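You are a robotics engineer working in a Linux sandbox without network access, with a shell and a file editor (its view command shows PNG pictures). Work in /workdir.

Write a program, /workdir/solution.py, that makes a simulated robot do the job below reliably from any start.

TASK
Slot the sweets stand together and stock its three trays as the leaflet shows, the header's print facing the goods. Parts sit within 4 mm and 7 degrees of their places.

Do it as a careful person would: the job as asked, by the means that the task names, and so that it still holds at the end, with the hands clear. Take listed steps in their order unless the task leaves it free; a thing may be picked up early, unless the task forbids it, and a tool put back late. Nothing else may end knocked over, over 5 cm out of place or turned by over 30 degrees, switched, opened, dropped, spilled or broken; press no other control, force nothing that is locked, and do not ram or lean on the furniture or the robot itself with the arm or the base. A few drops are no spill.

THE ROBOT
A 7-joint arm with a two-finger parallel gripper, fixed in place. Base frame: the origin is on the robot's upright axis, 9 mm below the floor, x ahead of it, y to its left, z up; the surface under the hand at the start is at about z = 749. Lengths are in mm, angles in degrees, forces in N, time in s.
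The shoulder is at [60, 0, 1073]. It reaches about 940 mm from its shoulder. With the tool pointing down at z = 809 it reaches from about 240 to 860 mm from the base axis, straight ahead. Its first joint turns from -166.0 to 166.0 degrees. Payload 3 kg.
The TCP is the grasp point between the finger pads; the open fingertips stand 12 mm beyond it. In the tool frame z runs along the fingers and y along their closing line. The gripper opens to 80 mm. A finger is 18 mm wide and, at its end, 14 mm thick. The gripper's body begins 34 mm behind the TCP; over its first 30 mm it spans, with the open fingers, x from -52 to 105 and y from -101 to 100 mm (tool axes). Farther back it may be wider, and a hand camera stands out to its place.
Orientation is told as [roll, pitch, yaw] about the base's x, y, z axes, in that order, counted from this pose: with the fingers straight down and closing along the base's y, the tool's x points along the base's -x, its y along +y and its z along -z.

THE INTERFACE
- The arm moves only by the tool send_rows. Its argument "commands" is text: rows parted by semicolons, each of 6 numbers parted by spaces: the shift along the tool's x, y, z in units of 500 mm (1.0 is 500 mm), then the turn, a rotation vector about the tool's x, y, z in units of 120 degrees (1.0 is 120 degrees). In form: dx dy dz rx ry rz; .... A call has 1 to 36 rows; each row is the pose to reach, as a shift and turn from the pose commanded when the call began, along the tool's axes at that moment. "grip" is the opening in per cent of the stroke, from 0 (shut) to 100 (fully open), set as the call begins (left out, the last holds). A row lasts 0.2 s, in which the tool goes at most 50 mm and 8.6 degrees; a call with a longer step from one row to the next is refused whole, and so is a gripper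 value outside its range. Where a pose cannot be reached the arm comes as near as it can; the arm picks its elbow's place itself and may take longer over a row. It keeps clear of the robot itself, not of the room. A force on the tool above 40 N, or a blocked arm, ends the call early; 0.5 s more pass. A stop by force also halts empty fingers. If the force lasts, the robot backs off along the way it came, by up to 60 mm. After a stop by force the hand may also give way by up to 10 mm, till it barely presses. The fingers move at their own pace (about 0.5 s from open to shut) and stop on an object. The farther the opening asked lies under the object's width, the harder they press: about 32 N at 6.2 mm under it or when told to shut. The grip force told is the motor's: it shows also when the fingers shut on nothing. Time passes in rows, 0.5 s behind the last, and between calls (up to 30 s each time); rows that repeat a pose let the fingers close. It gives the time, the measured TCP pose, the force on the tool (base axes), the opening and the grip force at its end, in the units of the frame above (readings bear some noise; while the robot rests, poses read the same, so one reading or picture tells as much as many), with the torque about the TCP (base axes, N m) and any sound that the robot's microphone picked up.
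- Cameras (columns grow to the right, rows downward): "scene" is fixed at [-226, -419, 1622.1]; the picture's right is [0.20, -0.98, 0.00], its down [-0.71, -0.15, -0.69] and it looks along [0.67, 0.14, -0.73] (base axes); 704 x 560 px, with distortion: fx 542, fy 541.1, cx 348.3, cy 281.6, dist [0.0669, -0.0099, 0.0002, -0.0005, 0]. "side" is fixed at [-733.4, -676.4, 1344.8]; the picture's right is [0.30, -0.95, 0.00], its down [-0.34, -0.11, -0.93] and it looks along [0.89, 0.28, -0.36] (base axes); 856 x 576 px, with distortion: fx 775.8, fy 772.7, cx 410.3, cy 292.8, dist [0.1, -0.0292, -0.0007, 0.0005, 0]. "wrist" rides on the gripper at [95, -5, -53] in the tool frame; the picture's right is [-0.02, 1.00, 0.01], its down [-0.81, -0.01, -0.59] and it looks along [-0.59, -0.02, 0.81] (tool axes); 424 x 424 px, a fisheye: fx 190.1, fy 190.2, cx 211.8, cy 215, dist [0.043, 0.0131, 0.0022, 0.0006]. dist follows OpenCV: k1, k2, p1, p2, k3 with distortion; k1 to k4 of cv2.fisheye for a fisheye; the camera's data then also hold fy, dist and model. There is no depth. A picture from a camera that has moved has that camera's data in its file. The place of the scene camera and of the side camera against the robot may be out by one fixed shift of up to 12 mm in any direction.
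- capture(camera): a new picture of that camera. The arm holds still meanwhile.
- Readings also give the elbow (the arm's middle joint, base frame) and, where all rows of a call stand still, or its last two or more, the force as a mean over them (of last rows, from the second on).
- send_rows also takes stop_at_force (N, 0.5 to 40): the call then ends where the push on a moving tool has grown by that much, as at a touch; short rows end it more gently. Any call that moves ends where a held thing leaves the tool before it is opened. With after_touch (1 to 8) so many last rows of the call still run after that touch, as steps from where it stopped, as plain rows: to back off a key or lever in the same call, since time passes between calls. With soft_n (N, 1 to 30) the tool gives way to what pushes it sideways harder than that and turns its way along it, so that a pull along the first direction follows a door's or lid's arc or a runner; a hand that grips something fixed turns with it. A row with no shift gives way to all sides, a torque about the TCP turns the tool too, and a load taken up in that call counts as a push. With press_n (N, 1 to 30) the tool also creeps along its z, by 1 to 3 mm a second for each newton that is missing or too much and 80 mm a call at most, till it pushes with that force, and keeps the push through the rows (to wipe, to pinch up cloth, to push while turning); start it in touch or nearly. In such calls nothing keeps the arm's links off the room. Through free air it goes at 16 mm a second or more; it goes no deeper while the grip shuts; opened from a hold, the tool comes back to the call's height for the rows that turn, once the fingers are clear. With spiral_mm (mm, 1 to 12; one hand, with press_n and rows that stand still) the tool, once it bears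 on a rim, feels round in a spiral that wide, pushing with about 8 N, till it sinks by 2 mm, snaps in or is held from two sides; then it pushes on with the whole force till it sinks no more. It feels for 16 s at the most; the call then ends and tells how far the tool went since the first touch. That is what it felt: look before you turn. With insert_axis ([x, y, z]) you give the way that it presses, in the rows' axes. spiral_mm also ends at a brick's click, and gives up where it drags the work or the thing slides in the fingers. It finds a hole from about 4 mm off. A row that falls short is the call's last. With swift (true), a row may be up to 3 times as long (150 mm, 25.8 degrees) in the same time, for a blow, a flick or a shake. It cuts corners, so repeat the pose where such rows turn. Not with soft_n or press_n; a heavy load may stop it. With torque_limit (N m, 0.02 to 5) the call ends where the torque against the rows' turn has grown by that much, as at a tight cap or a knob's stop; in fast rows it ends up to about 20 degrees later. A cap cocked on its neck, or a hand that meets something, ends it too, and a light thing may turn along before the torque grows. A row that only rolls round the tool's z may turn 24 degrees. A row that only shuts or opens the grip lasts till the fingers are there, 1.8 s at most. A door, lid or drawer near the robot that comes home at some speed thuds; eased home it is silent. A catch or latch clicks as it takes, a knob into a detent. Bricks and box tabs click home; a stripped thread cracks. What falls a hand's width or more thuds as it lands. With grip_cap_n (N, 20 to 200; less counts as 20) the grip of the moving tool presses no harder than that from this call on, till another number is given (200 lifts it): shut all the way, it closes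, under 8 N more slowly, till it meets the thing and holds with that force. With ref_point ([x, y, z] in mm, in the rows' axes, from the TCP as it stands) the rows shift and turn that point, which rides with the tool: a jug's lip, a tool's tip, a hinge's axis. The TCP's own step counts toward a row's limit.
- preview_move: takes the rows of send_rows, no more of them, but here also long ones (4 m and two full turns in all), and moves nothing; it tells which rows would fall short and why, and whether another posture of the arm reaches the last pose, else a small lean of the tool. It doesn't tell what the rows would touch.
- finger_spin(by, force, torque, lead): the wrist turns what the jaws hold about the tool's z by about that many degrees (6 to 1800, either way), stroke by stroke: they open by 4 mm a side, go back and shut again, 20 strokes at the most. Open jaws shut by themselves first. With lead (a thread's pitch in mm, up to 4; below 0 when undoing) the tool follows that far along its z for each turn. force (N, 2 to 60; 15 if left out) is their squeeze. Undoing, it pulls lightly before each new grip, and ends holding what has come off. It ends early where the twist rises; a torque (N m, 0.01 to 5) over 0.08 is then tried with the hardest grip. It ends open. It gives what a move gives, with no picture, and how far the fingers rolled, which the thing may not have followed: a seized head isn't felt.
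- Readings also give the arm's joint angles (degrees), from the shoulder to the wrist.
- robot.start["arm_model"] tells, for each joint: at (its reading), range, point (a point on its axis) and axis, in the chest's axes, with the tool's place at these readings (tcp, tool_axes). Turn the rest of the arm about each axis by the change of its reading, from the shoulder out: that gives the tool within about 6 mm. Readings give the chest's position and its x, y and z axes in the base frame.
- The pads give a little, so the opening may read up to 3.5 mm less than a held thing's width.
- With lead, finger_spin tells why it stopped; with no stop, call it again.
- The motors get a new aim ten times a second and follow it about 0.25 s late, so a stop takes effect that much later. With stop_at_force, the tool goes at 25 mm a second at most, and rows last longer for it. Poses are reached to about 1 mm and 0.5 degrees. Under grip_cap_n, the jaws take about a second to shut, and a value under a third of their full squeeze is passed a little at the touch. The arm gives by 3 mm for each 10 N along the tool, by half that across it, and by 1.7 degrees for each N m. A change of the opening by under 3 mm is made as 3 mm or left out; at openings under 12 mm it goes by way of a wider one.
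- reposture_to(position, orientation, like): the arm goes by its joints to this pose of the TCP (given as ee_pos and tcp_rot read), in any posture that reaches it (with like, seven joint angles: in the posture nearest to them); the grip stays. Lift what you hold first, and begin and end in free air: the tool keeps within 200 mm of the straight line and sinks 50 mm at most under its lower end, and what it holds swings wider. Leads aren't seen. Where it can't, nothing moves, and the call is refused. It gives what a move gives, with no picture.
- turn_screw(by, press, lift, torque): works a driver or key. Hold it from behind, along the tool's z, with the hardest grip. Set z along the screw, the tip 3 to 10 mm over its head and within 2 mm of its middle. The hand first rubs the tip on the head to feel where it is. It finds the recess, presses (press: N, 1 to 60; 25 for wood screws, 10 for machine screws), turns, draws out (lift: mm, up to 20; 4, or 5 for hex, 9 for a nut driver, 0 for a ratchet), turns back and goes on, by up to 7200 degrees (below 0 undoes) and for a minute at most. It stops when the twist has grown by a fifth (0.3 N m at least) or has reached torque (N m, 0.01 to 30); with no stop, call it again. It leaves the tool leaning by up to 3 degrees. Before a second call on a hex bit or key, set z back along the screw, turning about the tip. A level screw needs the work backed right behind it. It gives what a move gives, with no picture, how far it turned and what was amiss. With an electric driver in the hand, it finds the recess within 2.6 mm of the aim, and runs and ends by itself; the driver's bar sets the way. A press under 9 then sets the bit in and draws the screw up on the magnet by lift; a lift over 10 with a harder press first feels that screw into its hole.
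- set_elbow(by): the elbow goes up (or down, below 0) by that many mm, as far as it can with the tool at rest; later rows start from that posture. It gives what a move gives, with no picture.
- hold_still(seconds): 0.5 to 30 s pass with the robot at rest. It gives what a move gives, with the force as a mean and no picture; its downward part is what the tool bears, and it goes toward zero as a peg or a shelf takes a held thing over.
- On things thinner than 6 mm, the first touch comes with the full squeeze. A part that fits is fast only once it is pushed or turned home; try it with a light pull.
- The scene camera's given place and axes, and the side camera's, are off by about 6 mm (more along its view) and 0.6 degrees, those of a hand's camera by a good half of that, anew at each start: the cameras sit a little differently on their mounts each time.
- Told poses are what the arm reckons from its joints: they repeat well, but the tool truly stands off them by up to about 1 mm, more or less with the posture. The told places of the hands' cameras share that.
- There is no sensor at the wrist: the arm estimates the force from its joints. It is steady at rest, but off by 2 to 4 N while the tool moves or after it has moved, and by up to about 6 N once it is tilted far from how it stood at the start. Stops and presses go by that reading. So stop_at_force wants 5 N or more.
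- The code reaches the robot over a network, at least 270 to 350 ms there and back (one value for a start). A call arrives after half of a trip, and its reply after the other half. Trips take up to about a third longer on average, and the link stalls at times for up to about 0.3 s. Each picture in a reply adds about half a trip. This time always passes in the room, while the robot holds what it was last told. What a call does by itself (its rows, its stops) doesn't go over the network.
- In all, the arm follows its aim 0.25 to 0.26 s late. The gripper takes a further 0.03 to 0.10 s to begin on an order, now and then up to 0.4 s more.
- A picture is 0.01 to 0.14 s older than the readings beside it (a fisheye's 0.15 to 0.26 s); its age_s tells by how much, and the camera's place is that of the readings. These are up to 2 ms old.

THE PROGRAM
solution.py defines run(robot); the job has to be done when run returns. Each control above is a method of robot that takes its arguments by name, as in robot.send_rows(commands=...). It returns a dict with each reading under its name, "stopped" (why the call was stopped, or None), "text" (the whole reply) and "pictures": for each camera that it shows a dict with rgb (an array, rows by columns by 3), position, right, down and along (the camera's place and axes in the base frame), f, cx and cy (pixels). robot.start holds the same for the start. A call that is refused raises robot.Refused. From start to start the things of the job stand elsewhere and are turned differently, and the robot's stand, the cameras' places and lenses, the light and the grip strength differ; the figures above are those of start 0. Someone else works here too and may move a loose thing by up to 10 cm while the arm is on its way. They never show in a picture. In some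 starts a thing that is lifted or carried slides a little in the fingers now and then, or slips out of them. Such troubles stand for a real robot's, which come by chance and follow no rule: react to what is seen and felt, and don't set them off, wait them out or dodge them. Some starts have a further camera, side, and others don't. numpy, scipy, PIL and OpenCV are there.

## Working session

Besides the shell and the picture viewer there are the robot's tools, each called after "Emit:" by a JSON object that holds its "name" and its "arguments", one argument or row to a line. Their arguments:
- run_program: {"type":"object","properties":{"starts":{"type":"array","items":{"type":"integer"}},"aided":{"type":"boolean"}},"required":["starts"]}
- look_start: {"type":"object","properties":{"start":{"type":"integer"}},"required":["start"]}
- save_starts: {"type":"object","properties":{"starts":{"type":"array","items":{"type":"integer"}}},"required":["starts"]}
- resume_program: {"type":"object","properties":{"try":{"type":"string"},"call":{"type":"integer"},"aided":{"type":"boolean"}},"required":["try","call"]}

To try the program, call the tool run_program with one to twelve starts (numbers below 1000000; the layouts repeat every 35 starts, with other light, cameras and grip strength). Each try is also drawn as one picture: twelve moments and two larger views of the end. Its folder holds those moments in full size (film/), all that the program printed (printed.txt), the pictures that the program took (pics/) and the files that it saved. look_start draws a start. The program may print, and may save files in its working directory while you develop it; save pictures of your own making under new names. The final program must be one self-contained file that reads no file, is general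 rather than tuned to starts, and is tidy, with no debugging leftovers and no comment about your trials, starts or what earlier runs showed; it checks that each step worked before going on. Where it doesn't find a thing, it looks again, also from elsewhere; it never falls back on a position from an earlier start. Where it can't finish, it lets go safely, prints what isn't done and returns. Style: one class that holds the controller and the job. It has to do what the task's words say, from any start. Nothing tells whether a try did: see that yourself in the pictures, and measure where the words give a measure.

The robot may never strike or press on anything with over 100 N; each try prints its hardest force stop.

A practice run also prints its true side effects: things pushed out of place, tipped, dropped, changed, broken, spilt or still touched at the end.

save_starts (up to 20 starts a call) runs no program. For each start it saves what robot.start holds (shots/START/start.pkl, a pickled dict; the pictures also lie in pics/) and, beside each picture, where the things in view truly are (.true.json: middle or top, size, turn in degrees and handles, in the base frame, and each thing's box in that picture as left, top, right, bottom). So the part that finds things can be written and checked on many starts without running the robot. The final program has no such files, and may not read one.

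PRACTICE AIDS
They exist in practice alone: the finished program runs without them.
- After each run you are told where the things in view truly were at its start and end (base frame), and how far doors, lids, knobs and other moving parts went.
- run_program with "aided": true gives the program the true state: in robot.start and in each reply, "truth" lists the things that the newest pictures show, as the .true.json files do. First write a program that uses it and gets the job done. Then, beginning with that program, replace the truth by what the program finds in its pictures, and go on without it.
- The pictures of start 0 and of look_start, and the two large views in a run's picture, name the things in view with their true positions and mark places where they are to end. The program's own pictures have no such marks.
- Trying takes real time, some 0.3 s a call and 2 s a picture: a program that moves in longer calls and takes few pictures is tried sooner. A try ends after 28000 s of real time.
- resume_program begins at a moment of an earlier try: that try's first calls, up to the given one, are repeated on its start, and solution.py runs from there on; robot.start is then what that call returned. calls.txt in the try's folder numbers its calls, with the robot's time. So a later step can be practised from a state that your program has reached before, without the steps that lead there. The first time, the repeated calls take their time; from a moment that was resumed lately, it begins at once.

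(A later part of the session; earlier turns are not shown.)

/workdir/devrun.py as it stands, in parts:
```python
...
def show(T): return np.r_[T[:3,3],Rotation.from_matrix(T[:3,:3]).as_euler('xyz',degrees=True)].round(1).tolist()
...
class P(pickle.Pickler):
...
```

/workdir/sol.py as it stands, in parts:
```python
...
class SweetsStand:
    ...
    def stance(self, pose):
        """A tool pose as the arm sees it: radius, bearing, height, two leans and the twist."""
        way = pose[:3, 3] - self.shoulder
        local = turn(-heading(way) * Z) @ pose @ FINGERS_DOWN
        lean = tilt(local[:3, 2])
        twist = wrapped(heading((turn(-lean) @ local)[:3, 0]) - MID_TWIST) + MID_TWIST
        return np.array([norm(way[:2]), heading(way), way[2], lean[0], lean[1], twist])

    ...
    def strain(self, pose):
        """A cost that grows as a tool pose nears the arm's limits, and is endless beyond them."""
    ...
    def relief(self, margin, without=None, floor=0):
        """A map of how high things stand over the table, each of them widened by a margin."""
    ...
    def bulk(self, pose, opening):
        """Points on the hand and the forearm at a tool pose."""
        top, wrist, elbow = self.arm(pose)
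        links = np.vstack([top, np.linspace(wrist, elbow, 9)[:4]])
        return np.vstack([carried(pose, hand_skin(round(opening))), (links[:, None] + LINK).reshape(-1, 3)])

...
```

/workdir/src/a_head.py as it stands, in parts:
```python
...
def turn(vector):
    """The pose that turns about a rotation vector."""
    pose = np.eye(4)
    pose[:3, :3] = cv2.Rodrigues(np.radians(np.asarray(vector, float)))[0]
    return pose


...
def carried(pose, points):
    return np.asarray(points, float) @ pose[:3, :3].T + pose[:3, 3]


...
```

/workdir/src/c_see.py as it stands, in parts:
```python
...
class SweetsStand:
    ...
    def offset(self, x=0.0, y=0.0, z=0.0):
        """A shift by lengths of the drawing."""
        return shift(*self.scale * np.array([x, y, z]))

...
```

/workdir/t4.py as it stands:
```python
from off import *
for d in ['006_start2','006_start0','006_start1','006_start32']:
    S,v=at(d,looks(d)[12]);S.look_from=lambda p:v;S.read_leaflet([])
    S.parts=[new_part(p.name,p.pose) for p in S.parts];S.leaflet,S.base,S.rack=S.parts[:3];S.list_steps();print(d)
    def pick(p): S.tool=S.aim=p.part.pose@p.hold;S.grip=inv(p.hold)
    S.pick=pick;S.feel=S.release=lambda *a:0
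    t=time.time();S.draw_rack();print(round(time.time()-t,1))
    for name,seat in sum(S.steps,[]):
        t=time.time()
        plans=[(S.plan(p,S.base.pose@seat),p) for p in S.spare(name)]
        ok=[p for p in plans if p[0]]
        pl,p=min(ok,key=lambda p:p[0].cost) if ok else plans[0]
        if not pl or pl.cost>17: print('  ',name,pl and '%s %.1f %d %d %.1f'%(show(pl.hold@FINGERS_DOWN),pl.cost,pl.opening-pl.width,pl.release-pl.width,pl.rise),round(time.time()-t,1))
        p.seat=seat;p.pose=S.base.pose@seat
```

```bash
cd /workdir && cat >> off.py <<'EOF'
def why(S,p,pose,sel=lambda w:True,play=6):
    R=S.relief(1,p);how=HANDLING[p.shape]
    for w in how.holds:
        for a in list(how.twins)[:2]:
            if not sel(w): continue
            T=pose@turn(a*Z)@S.offset(*w.place)@w.pose;P=S.bulk(T,max(12.5,w.width*S.scale+play))
            c,r=(P[:,:2]+ROOM+.5).astype(int).T;o=R.heights[r,c]-P[:,2]+S.table+1;k=o.argmax()
            print('     ',a,show(w.pose@FINGERS_DOWN)[2:],'strain %.1f'%S.strain(T),S.stance(T).round()[[0,3,4,5]],'lift %.1f'%o[k],carried(inv(T),P[k]).round())
EOF
sed -i 's/        p.seat=seat/        if not pl: why(S,p,S.base.pose@seat if "pist" in name else p.pose,lambda w:name=="side board" or (8<w.cost<10.5 and w.pose[2,3]>2 and (w.width>50 or name[0]=="c" and w.pose[0,2]>=0 and w.pose[1,2]>=0)))\n        p.seat=seat/; s/pl.cost>17/pl.cost>27/; s/,.006_start1.,.006_start32.//' t4.py; python3 t4.py
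```

```text
006_start2
0.0
   pistachio pack None 0.1
      0 [2.5, 0.0, 0.0, 0.0] strain 0.5 [433.  -0.   0. -12.] lift 13.3 [-35. -21. -45.]
      180 [2.5, 0.0, 0.0, 0.0] strain 1.6 [433.  -0.   0. 168.] lift 39.5 [ 35.  -0. -19.]
      0 [3.6, 0.0, -8.0, 0.0] strain 0.9 [433.  -2.  -8. -12.] lift 10.5 [ 9. 31. 12.]
      180 [3.6, 0.0, -8.0, 0.0] strain 1.8 [433.   2.   8. 168.] lift 43.4 [ 35.   0. -19.]
      0 [3.6, 0.0, 8.0, 0.0] strain 0.6 [433.   2.   8. -12.] lift 16.8 [-30. -21. -45.]
      180 [3.6, 0.0, 8.0, 0.0] strain 2.1 [433.  -2.  -8. 168.] lift 31.0 [ 38.   0. -21.]
      0 [4.5, 0.0, -16.0, 0.0] strain 1.8 [433.  -3. -16. -12.] lift 10.5 [ 9. 30. 12.]
      180 [4.5, 0.0, -16.0, 0.0] strain 2.0 [433.   3.  16. 168.] lift 48.9 [ 31.   0. -17.]
      0 [4.5, 0.0, 16.0, 0.0] strain 0.6 [433.   3.  16. -12.] lift 20.0 [-25. -21. -45.]
      180 [4.5, 0.0, 16.0, 0.0] strain 3.4 [433.  -3. -16. 168.] lift 22.3 [ 42.  -0. -23.]
006_start0
0.7
   side board None 0.0
      0 [0.0, 0.0, -26.0, 0.0] strain inf [885.  11. -24.  25.] lift -4.4 [ 10. -33. -20.]
      0 [0.0, 0.0, -32.0, 0.0] strain inf [887.  14. -29.  25.] lift -2.5 [ 10. -33. -20.]
      0 [0.0, 0.0, -39.0, 0.0] strain 6.7 [889.  17. -35.  25.] lift 0.0 [ 10. -33. -20.]
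      0 [0.0, 0.0, -46.0, 0.0] strain 5.7 [889.  20. -42.  25.] lift 2.6 [ 10. -33. -20.]
      0 [0.0, 0.0, -40.0, 0.0] strain inf [928.  16. -37.  24.] lift -76.0 [ 10. -33. -20.]
      0 [0.0, 0.0, -20.0, 0.0] strain inf [928.   8. -18.  24.] lift -82.6 [ 10. -33. -20.]
      0 [0.0, 0.0, 0.0, 0.0] strain inf [928.  -0.  -0.  24.] lift -87.4 [ 10. -33. -20.]
      0 [0.0, 0.0, 20.0, 0.0] strain inf [928.  -8.  18.  24.] lift -82.7 [-10. -33. -20.]
      0 [0.0, 0.0, -40.0, 180.0] strain inf [928. -16.  36. 204.] lift -76.0 [ 10.  33. -20.]
      0 [0.0, 0.0, -20.0, 180.0] strain inf [928.  -8.  18. 204.] lift -82.7 [ 10.  33. -20.]
      0 [0.0, 0.0, 0.0, 180.0] strain inf [928.  -0.  -0. 204.] lift -87.4 [-11.  33. -20.]
      0 [0.0, 0.0, 20.0, 180.0] strain inf [928.   8. -18. 204.] lift -82.6 [-10.  33. -20.]
   cherry pack None 0.1
      0 [2.5, 0.0, 0.0, 0.0] strain 3.5 [793.  -0.   0.  48.] lift 114.5 [ 22. 102. -50.]
      180 [2.5, 0.0, 0.0, 0.0] strain inf [ 793.   -0.    0. -132.] lift 114.5 [ -27. -102.  -50.]
      0 [2.5, 0.0, 0.0, 90.0] strain 3.9 [793.  -0.   0. 138.] lift 33.0 [ -83.   79. -132.]
      180 [2.5, 0.0, 0.0, 90.0] strain 3.5 [793.  -0.   0. -42.] lift 117.5 [104. -21. -47.]
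      0 [3.6, 0.0, -8.0, 0.0] strain 1.6 [793.   6.  -5.  48.] lift 132.5 [ 20. 102. -34.]
      180 [3.6, 0.0, -8.0, 0.0] strain inf [ 793.   -6.    5. -132.] lift 25.5 [ -81.  -87. -128.]
      0 [3.6, 0.0, -8.0, 90.0] strain inf [793.   5.   6. 138.] lift 12.1 [-104.   75. -138.]
      180 [3.6, 0.0, -8.0, 90.0] strain 1.5 [793.  -5.  -6. -42.] lift 130.6 [ 99. -21. -47.]
      0 [4.5, 0.0, -16.0, 0.0] strain 1.9 [793.  12. -11.  48.] lift 135.4 [ 20. 102. -34.]
      180 [4.5, 0.0, -16.0, 0.0] strain inf [ 793.  -12.   11. -132.] lift 22.2 [ -89.  -95. -121.]
      0 [4.5, 0.0, -16.0, 90.0] strain inf [793.  11.  12. 138.] lift 8.3 [-119.   86. -126.]
      180 [4.5, 0.0, -16.0, 90.0] strain 1.8 [793. -11. -12. -42.] lift 142.9 [ 93. -21. -47.]
```

```bash
cd /workdir; ls; wc -l src/*.py devrun.py off.py t4.py common.py solution.py; cat build.sh; cat solution.py; cat devrun.py
```

```text
__pycache__
build.sh
common.py
dev.py
devrun.py
fit2.pkl
fit2b.pkl
m.py
meas.py
off.py
pics
runs
shots
sol.py
solution.py
src
start0
t1.py
t2.py
t3.py
t4.py
t5.py
t6.py
t7.py
t8.py
v
  230 src/a_head.py
  130 src/b_optics.py
  239 src/c_see.py
  162 src/d_move.py
  215 src/e_find.py
  275 src/f_handle.py
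   99 devrun.py
   32 off.py
   15 t4.py
   39 common.py
    9 solution.py
 1445 total
cat /workdir/src/*.py > /workdir/sol.py
import sys; sys.path.insert(0,'/workdir')
from devrun import *
def run(robot):
    S=begin(robot)
    sys.stdout=open('out.txt','w',buffering=1)
    try:
        S.survey();S.list_steps();S.quiet=False;S.mark('surveyed')
        S.build();S.mark('DONE')
    except Exception: print('FAILED',traceback.format_exc()[-600:])
"""dev harness: logs the calls, traces the fits, keeps checkpoints"""
import sys,pickle,time,traceback,copy,glob,os
sys.path.insert(0,'/workdir')
import numpy as np,cv2,sol
from sol import *
def show(T): return np.r_[T[:3,3],Rotation.from_matrix(T[:3,:3]).as_euler('xyz',degrees=True)].round(1).tolist()
def strip(r):
    r=dict(r)
    if r.get('pictures'): r['pictures']={k:{**v,'rgb':cv2.imencode('.png',np.asarray(v['rgb']))[1]} for k,v in r['pictures'].items()}
    return r
def dress(r):
    r=dict(r)
    if r.get('pictures'): r['pictures']={k:{**v,'rgb':cv2.imdecode(v['rgb'],1)} for k,v in r['pictures'].items()}
    return r
class Log:
    def __init__(s,r): s.r=r;s.start=r.start;s.Refused=r.Refused;s.f=open('log.pkl','wb');s.n=0;pickle.dump(('start',{},strip(r.start)),s.f)
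    def __getattr__(s,m):
        def call(**k):
            o=getattr(s.r,m)(**k);s.n+=1;pickle.dump((m,k,strip(o)),s.f);s.f.flush()
            if m!='capture' and (o['stopped'] or 'out of reach' in o['text'] or 'sound' in o['text'] or 'spiral_mm' in k):
                print('  !%d'%s.n,o['ft_force'],[l.replace('the force on the tool changed by as much as was asked','F').split('; the commanded')[0] for l in o['text'].split('\n') if l.split(':')[0] not in KNOWN])
            return o
        return call
KNOWN={'t','ee_pos','tcp_rot','ft_force','ft_torque','width','finger_force','joint angles','elbow','chest position','chest axes',"joints allow a turn about the tool's z of"}
def read(f):
    L=[];f=open(f,'rb')
    try:
        while 1:L.append(pickle.load(f))
    except (EOFError,pickle.UnpicklingError): return L
class End(BaseException):pass
class Replay:
    class Refused(Exception):pass
    def __init__(s,d,n=0): s.L=read(d+'/log.pkl');s.start=dress(s.L[0][2]);s.n=n
    def __getattr__(s,m):
        def call(**k):
            s.n+=1
            if s.n>=len(s.L): raise End
            if m=='capture':
                while s.L[s.n][0]!=m: s.S.reading=s.L[s.n][2];s.n+=1
            elif s.L[s.n][0]=='capture': s.n-=1;return s.S.reading
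            return dress(s.L[s.n][2])
        return call
ALL=dict(SHAPES,base=BASE,rack=RACK,leaflet=LEAFLET)
class P(pickle.Pickler):
    def persistent_id(s,o):
        for k,v in ALL.items():
            if o is v: return k
        for k,v in enumerate(TIERS):
            if o is v: return k
class U(pickle.Unpickler):
    def persistent_load(s,k): return TIERS[k] if isinstance(k,int) else ALL[k]
import io
def freeze(o): b=io.BytesIO();P(b).dump(o);return b.getvalue()
def thaw(b): return U(io.BytesIO(b)).load()
class Dev(SweetsStand):
    quiet=True;store=None
    def state(s): return freeze({k:({a:b for a,b in v.items() if a!='pictures'} if k=='reading' else v) for k,v in s.__dict__.items() if k not in('robot','store')})
    def look(s,*a,**k):
        v=super().look(*a,**k);v.n=s.robot.n
        if s.store: pickle.dump(('look',v.n,s.state()),s.store);s.store.flush()
        return v
    def mark(s,name):
        print('== %s @%d t=%.0f cpu=%.0f'%(name,s.robot.n,s.reading['t'],time.process_time()))
        if s.store: pickle.dump(('mark',s.robot.n,s.state()),s.store);s.store.flush()
    def add_part(s,step):
        s.mark(step[0][0]);super().add_part(step)
    def pick(s,p):
        T=p.part.pose@p.hold
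        print('   plan',p.part.name,'cost %.1f open %d/%d rise %.1f'%(p.cost,p.opening-p.width,p.release-p.width,p.rise),show(p.hold@FINGERS_DOWN),s.stance(T).round().tolist());super().pick(p)
    def unwind(s): print('UNWIND',s.reading['joint angles']);super().unwind()
    def strays(s,*a):
        g=super().strays(*a)
        if g: print('GONE',[(x[0].name,x[0].pose[:2,3].round().tolist()) for x in g],s.robot.n)
        return g
    def find_loose(s,*a):
        n=len(s.parts);o=super().find_loose(*a)
        if s.area: print('FOUND',o,[(p.name,show(p.pose)) for p in s.parts[n:]])
        return o
    def fit(s,groups,views,*a,**k):
        old=[g[0].pose for g in groups];q=super().fit(groups,views,*a,**k)
        if not s.quiet:
            print('   fit',sys._getframe(1).f_code.co_name,[v.n for v in views][-3:],'; '.join('%s q%.2f %s'%(g[0].name,x,amount(inv(o)@g[0].pose).round(1).tolist()) for g,o,x in zip(groups,old,q)))
        return q
def blank(robot,st):
    S=Dev.__new__(Dev);S.__init__(Record(start=pickle.load(open('/workdir/shots/0/start.pkl','rb'))));S.__dict__.update(thaw(st));S.robot=robot;return S
def at(d,n):
    """offline: the state just before picture n, and that picture"""
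    d=glob.glob('/workdir/runs/'+d+'*')[0]
    if d not in CACHE: CACHE[d]=(read(d+'/states.pkl'),Replay(d))
    st,r=CACHE[d];k,n,b=[x for x in st if x[0]=='look' and x[1]>=n][0]
    r.n=n-1;S=blank(r,b);r.S=S;return S,S.look(**r.L[n][1])
CACHE={}
def begin(robot,resume=None):
    r=Log(robot)
    if resume:
        S=blank(r,[x for x in read('/workdir/runs/%s/states.pkl'%resume[0]) if x[0]=='mark' and x[1]==resume[1]][0][2])
        if 'ee_pos' in robot.start: S.reading=robot.start
    else: S=Dev(r)
    S.store=open('states.pkl','wb');return S
```

```bash
cd /workdir; cat src/a_head.py src/b_optics.py
```

```text
"""Slots the sweets stand together and stocks it as its leaflet shows.

Every part has an edge model. The models are found in the hand camera's pictures and fitted to
them, which also gives the table's height, the kit's size and the error of the camera's mount.
Lengths are in mm and angles in degrees; a pose is a 4 x 4 matrix in the robot's base frame.
"""
import functools
import itertools
from collections import Counter

import cv2
import numpy as np
from numpy.linalg import inv, norm
from scipy.optimize import linear_sum_assignment
from scipy.spatial import Delaunay, cKDTree
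from scipy.spatial.transform import Rotation

X, Y, Z = np.eye(3)


class Record:
    """Named values."""

    def __init__(self, **values):
        self.__dict__.update(values)


# ------------------------------------------------------------------------------------ geometry

def shift(x=0.0, y=0.0, z=0.0):
    pose = np.eye(4)
    pose[:3, 3] = x, y, z
    return pose


def turn(vector):
    """The pose that turns about a rotation vector."""
    pose = np.eye(4)
    pose[:3, :3] = cv2.Rodrigues(np.radians(np.asarray(vector, float)))[0]
    return pose


def motion(six):
    """The pose of a shift and a rotation vector."""
    return shift(*six[:3]) @ turn(six[3:])


def amount(pose):
    """The shift and the rotation vector of a pose."""
    return np.r_[pose[:3, 3], Rotation.from_matrix(pose[:3, :3]).as_rotvec(degrees=True)]


def carried(pose, points):
    return np.asarray(points, float) @ pose[:3, :3].T + pose[:3, 3]


def heading(vector):
    return np.degrees(np.arctan2(vector[1], vector[0]))


def wrapped(angle, period=360):
    return (angle + period / 2) % period - period / 2


def tilt(up):
    """The rotation vector of the least turn that takes the upright to a direction."""
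    axis = np.array([-up[1], up[0], 0])
    return axis * np.degrees(np.arctan2(norm(axis), up[2])) / (norm(axis) + 1e-12)


def arch(heights):
    """Heights that rise a step early, sink a step late and do not dip in between."""
    padded = np.pad(heights, 1, "edge")
    heights = np.maximum.reduce([padded[:-2], heights, padded[2:]])
    return np.minimum(np.maximum.accumulate(heights), np.maximum.accumulate(heights[::-1])[::-1])


def block(x, y, depth, width, low, high):
    """The lowest and the highest corner of an upright block round (x, y)."""
    return [[x - depth / 2, y - width / 2, low], [x + depth / 2, y + width / 2, high]]


def box_corners(boxes):
    return boxes[:, list(itertools.product((0, 1), repeat=3)), [0, 1, 2]]


def depth_in(boxes, points):
    """How deep each point lies in the nearest of the boxes; below 0 outside them."""
    over = np.maximum(boxes[:, 0] - points[:, None], points[:, None] - boxes[:, 1])
    return -(norm(np.maximum(over, 0), axis=2) + np.minimum(over.max(2), 0)).min(1)


def blocked(boxes, points, eye):
    """Which points the boxes hide from the eye."""
    rays = eye - points
    slope = 1 / np.where(abs(rays) < 1e-9, 1e-9, rays)
    hidden = np.zeros(len(points), bool)
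    for low, high in boxes:
        a, b = (low + 0.05 - points) * slope, (high - 0.05 - points) * slope
        hidden |= np.minimum(a, b).max(1).clip(0) < np.maximum(a, b).min(1).clip(None, 1)
    return hidden


def skin(boxes, step):
    """Points all over the faces of the boxes."""
    points = []
    for low, high in boxes:
        lines = [np.linspace(a, b, int((b - a) / step) + 2) for a, b in zip(low, high)]
        grid = np.stack(np.meshgrid(*lines), -1).reshape(-1, 3)
        points.append(grid[((grid == low) | (grid == high)).any(1)])
    return np.vstack(points)


def patch(x, y, depth, width, height):
    """Points all over a level rectangle."""
    return np.unique(skin(np.array([block(x, y, depth, width, height, height)]), 5), axis=0)


def shape(solids, cuts=(), rings=()):
    """The model of a body of blocks: points along its edges, their directions, and its bulk."""
    blocks = np.array(list(solids) + list(cuts), float)
    lines = [np.unique(blocks[:, :, k].round(3)) for k in range(3)]
    middles = np.stack(np.meshgrid(*[(g[1:] + g[:-1]) / 2 for g in lines], indexing="ij"), -1)
    filled = np.zeros(middles.shape[:3], bool)
    for number, (low, high) in enumerate(blocks):
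        filled[((middles > low) & (middles < high)).all(-1)] = number < len(solids)

    points, ways = [], []
    for k, (a, b) in enumerate([(1, 2), (0, 2), (0, 1)]):
        cells = np.moveaxis(np.pad(filled, 1).astype(int), k, 2)
        runs = np.diff((np.diff(np.diff(cells, axis=0), axis=1) != 0).astype(int), axis=2)
        for (i, j, first), (_, _, last) in zip(np.argwhere(runs > 0), np.argwhere(runs < 0)):
            low, high = lines[k][first] + 1.5, lines[k][last] - 1.5
            count = max(1, int((high - low) / 2))
            edge = np.zeros((count, 3))
            edge[:, a], edge[:, b] = lines[a][i], lines[b][j]
            edge[:, k] = low + (np.arange(count) + 0.5) / count * (high - low)
            points.append(edge)
            ways.append(np.tile(np.eye(3)[k], (count, 1)))
    angles = np.linspace(0, 2 * np.pi, 48, endpoint=False)[:, None]
    for *centre, radius in rings:
        points.append(centre + radius * (np.cos(angles) * X + np.sin(angles) * Y))
        ways.append(np.cos(angles) * Y - np.sin(angles) * X)

    boxes, left = [], filled.copy()
    while left.any():
        low = np.argwhere(left)[0]
        high = low + 1
        for step in np.eye(3, dtype=int):
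            while ((high + step <= filled.shape).all()
                   and filled[tuple(map(slice, low, high + step))].all()):
                high += step
        left[tuple(map(slice, low, high))] = False
        boxes.append([[g[i] for g, i in zip(lines, corner)] for corner in (low, high)])
    return Record(points=np.vstack(points), ways=np.vstack(ways), boxes=np.array(boxes),
                  size=np.array([g[-1] - g[0] for g in lines]), round=False)


def tube_shape(diameter, height):
    solids = [block(0, 0, diameter * np.cos(a), diameter * np.sin(a), 0, height)
              for a in np.radians([15, 30, 45, 60, 75])]
    model = shape(solids, rings=[(0, 0, z, diameter / 2) for z in (0, height)])
    return Record(points=model.points[-96:], ways=model.ways[-96:], boxes=np.array(solids),
                  size=np.array([diameter, diameter, height], float), round=True)


def tray_shape(pockets=(), rings=()):
    slots = [block(0, y, 25.4, 7.4, 0, 5) for y in SIDES]
    return shape([block(0, 0, 48, 231, 0, 21), block(0, 0, 48, 270, 0, 5)],
                 slots + list(pockets), rings)


def new_part(name, pose):
    """A thing in the room. seat is its pose on the base, once it has been put there."""
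    return Record(name=name, shape=SHAPES[name], pose=pose, seat=None)


# ------------------------------------------------------------------------------------- the kit
# Sizes are those of the kit's drawing; the real kit is this times a factor that is measured.
# A part's origin is the middle of its underside; on the stand, x runs to the back, y to the left.

SIDES = (122, -122)
SLOT_FLOOR = 4
POST = 77
POCKET_FLOOR = 5
RACK_FLOOR = 5
RACK_PITCH = 35
FIVE, FOUR = (90, 45, 0, -45, -90), (84, 28, -28, -84)

BASE = shape([block(0, 0, 200, 280, 0, 18)],
             [block(0, y, 181.2, 6.6, SLOT_FLOOR, 18) for y in SIDES])
BOARD = shape([block(0, 0, 180, 6, 0, 26), block(25, 0, 130, 6, 0, 56),
               block(51, 0, 78, 6, 0, 86), block(POST, 0, 26, 6, 0, 180),
               block(-66, 0, 24, 6, 0, 40), block(-14, 0, 24, 6, 0, 70),
               block(38, 0, 24, 6, 0, 100)], [block(POST, 0, 4.8, 6, 155, 180)])
HEADER = shape([block(0, 0, 4, 270, 0, 100)], [block(0, y, 4, 7, 0, 25) for y in SIDES])
RACK = shape([block(0, 0, 100, 200, 0, 23.3)], [block(x, 0, 7, 182, RACK_FLOOR, 23.3) for x in (0, -RACK_PITCH)])
SMALL_PACK = shape([block(0, 0, 22, 40, 0, 60)])
LARGE_PACK = shape([block(0, 0, 32, 51, 0, 75)])
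TUBE = tube_shape(34.2, 76)

SHEET_HEIGHT, SHEET_WIDTH, SHEET_SLOPE = 320, 452, 60
PANEL, PANEL_SCALE = np.array([50, -139, 0]), 0.365
LEAFLET = shape([block(SHEET_HEIGHT / 2, 0, SHEET_HEIGHT, SHEET_WIDTH, -0.2, 0),
                 block(*PANEL[:2], *PANEL_SCALE * BASE.size[:2], 0, 0.1)])
LEAFLET.boxes = np.array([block(x, 0, 8, SHEET_WIDTH, -0.2, 0) for x in range(4, SHEET_HEIGHT, 8)])

TIERS = [
    Record(tray="white tray", x=-66, z=26, pockets=FIVE, goods=SMALL_PACK,
           shape=tray_shape([block(0, y, 24.3, 42.3, POCKET_FLOOR, 21) for y in FIVE]),
           stock=["mint pack"] * 2 + ["lemon pack"] + ["cherry pack"] * 2),
    Record(tray="black tray", x=-14, z=56, pockets=FIVE, goods=TUBE,
           shape=tray_shape(rings=[(0, y, 21, 18) for y in FIVE]),
           stock=["hazelnut tube"] * 2 + ["peanut tube"] * 2 + ["raisin tube"]),
    Record(tray="brown tray", x=38, z=86, pockets=FOUR, goods=LARGE_PACK,
           shape=tray_shape([block(0, y, 34.3, 53.2, POCKET_FLOOR, 21) for y in FOUR]),
           stock=["rose pack"] * 2 + ["pistachio pack"] * 2)]

LOOSE = [name for tier in TIERS for name in [tier.tray] + tier.stock]
SHAPES = {"base": BASE, "side board": BOARD, "header": HEADER, "rack": RACK, "leaflet": LEAFLET,
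          **{tier.tray: tier.shape for tier in TIERS},
          **{name: tier.goods for tier in TIERS for name in tier.stock}}

COLOURS = {"mint pack": (85, 176, 168), "lemon pack": (230, 220, 60), "cherry pack": (200, 52, 64),
           "hazelnut tube": (215, 112, 52), "peanut tube": (52, 78, 145),
           "raisin tube": (102, 67, 120), "rose pack": (225, 189, 194),
           "pistachio pack": (192, 204, 155), "white tray": (210, 205, 195),
           "black tray": (62, 61, 63), "brown tray": (112, 80, 60), "base": (205, 165, 108),
           "wood": (130, 95, 55), "paper": (185, 178, 170), "print": (100, 36, 46),
           "table": (65, 90, 110)}


# ------------------------------------------------------------------------------------ the robot

FINGERS_DOWN = np.diag([-1.0, 1, -1, 1])
TIP = 12
STROKE = 80
CAMERA = np.array([90, 0, -52])
SIGHT = np.array([-0.3, 0, 0.954])
ROW_UNITS = np.array([500] * 3 + [120] * 3)

UPPER_ARM, FOREARM, WRIST_OFFSET, HAND_LENGTH = 326.6, 392.8, 88, 207
FOREARM_KINK = 12
SPAN = (232, 710)
LEAST_BEND = -25
MID_TWIST, TWIST = 45, 150
LINK = np.array([80 * p / norm(p) for p in skin(np.array([block(0, 0, 2, 2, -1, 1)]), 0.25) if p[2] <= 0])

RIG = (4, 4, 5, 0.4, 0.4, 0.4, 0.04, 15)
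ON_TABLE = (3, 3, 0, 0, 0, 2)
WIDE = (10, 8, 6, 4, 3, 2, 2)
HOVER = 45
GOODS_HEIGHT = 70
ROOM = 1300
TRAVEL_MARGIN = 18


def told_pose(reading):
    pose = shift(*reading["ee_pos"])
    pose[:3, :3] = Rotation.from_euler("xyz", reading["tcp_rot"], degrees=True).as_matrix()
    return pose @ FINGERS_DOWN


def camera_pose(lens):
    pose = shift(*lens["position"])
    pose[:3, :3] = Rotation.from_matrix(np.column_stack([lens["right"], lens["down"], lens["along"]])).as_matrix()
    return pose


def hand_boxes(opening):
    """The bulk of the hand in the tool's frame; the fingers come first."""
    fingers = [block(0, side * (opening / 2 + middle), width, thick, low, high)
               for side in (1, -1)
               for middle, width, thick, low, high in [(7, 18, 14, -8, TIP), (11, 20, 18, -20, -8),
                                                       (15, 21, 24, -34, -20)]]
    return np.array(fingers + [
        block(0, 0, 40, 204, -50, -34), block(0, 0, 54, 204, -105, -50),
        block(0, 0, 100, 190, -230, -105), block(-38, 0, 36, 42, -86, -45),
        block(90, 0, 40, 42, -88, -47), block(50, 0, 50, 20, -100, -68)])


@functools.lru_cache
def hand_skin(opening):
    """Points on the hand and on the camera's line of sight to what it holds."""
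    boxes = hand_boxes(opening)
    return np.vstack([skin(boxes[:6], 4), skin(np.delete(boxes[6:], 2, 0), 6), skin(boxes[8:9], 15),
                      np.linspace(CAMERA, [20, 0, -10], 20)])


def hold(place, yaw, lean, width, cost, sink=0.0, forward=0.0):
    """A way to hold a part: where on it, the hand's turn and lean there, and what is between the fingers."""
    return Record(place=place, width=width, cost=cost,
                  pose=turn(yaw * Z) @ shift(forward, 0, -sink) @ turn(lean * Y) @ FINGERS_DOWN)


def goods_holds(model):
    """Holds by the top; the bite is how far down the fingers come."""
    return [hold(model.size * Z, yaw, lean, model.size[1 - yaw // 90], 150 / bite - 7 + abs(lean) / 10,
                 bite - TIP * np.cos(np.radians(lean)) - 9 * abs(np.sin(np.radians(lean))),
                 lean / 7 * (abs(lean) > 40))
            for bite in (20, 16, 12, 9.5) for lean in (0, -8, 8, -16, 16, -25, 25, -35, 35, -46, 46)
            for yaw in ((0,) if model.round else (0, 90)) if bite > 6 + abs(lean) / 5]


# twins are the turns after which a part is as good as before, entry is how deep it goes into its
# seat, and drop is how much of that it may slide by itself where there is no room for the fingers.
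HANDLING = {
    BOARD: Record(twins=[0], entry=14, drop=0, squeeze=200, holds=[
        hold((x, 0, 92), 0, lean, 6, -lean / 10) for x, lean in [(27, -26), (30, -32), (32, -39), (32, -46)]] + [
        hold((POST, 0, 172), yaw, lean, 6, 8 + yaw / 20 + abs(lean) / 10)
        for yaw in (0, 180) for lean in (-40, -20, 0, 20)]),
    HEADER: Record(twins=[0], entry=50, drop=0, squeeze=200, holds=[
        hold((0, y * side, 91), 90 * side, lean, 4, (y / 30) ** 2 - y / 20 + abs(lean) / 6)
        for side in (1, -1) for y in range(-90, 91, 30) for lean in range(-30, 31, 10)]),
    **{tier.shape: Record(twins=[0, 180], entry=14, drop=0, squeeze=200, holds=[
        hold((0, y, 0), 90, lean, 48, abs(y) / 10 + abs(lean) / 10, -15 - abs(lean) / 10)
        for y in (0, 25, -25, 50, -50) for lean in range(-30, 31, 10)]) for tier in TIERS},
    **{tier.goods: Record(twins=range(0, 360, 10 if tier.goods.round else 180), entry=16, drop=11.5,
                          squeeze=20, holds=goods_holds(tier.goods)) for tier in TIERS}}
NUDGES = [(0, 0)] * 3 + [(far * np.cos(a), far * np.sin(a)) for far in (0.9, 1.8) for a in np.arange(6) * 2.4]


def project(lens, points):
    """Pixels of points that are given in the camera's frame."""
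    x, y, z = np.moveaxis(points, -1, 0)
    k = lens.get("dist", np.zeros(5))
    if lens.get("model") == "fisheye":
        r = np.hypot(x, y) + 1e-9
        angle = np.arctan2(r, z)
        gain = angle * np.polyval([k[3], k[2], k[1], k[0], 1], angle ** 2) / r
        u, v = x * gain, y * gain
    else:
        a, b = x / z.clip(1), y / z.clip(1)
        r2 = (a * a + b * b).clip(0, 2)
        gain = np.polyval([k[4], k[1], k[0], 1], r2)
        u = a * gain + 2 * k[2] * a * b + k[3] * (r2 + 2 * a * a)
        v = b * gain + 2 * k[3] * a * b + k[2] * (r2 + 2 * b * b)
    return np.stack([lens["f"] * u + lens["cx"], lens.get("fy", lens["f"]) * v + lens["cy"]], -1)


def sample(image, pixels, how=cv2.INTER_LINEAR):
    return cv2.remap(image, pixels.astype(np.float32), None, how)


def tint(rgb):
    """Colours as two figures for hue and saturation and a lesser one for brightness."""
    r, g, b = np.moveaxis(np.asarray(rgb, np.float32), -1, 0)
    value = np.maximum(np.maximum(r, g), b) + 6
    return np.stack([(r - (g + b) / 2) / value, 0.87 * (g - b) / value, 0.35 * np.log(value)], -1)


def likeness(tints, colour):
    return np.exp(-0.5 * ((tints - tint(colour)) ** 2).sum(-1) / 0.2 ** 2)


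def top_face(model):
    """Points on the faces of a model that lie at its very top."""
    points = skin(model.boxes, 2.5)
    points = points[points[:, 2] > model.size[2] - 0.1]
    return points[(abs(points[:, :2]) < model.size[:2] / 2 - 1).all(1)]
```

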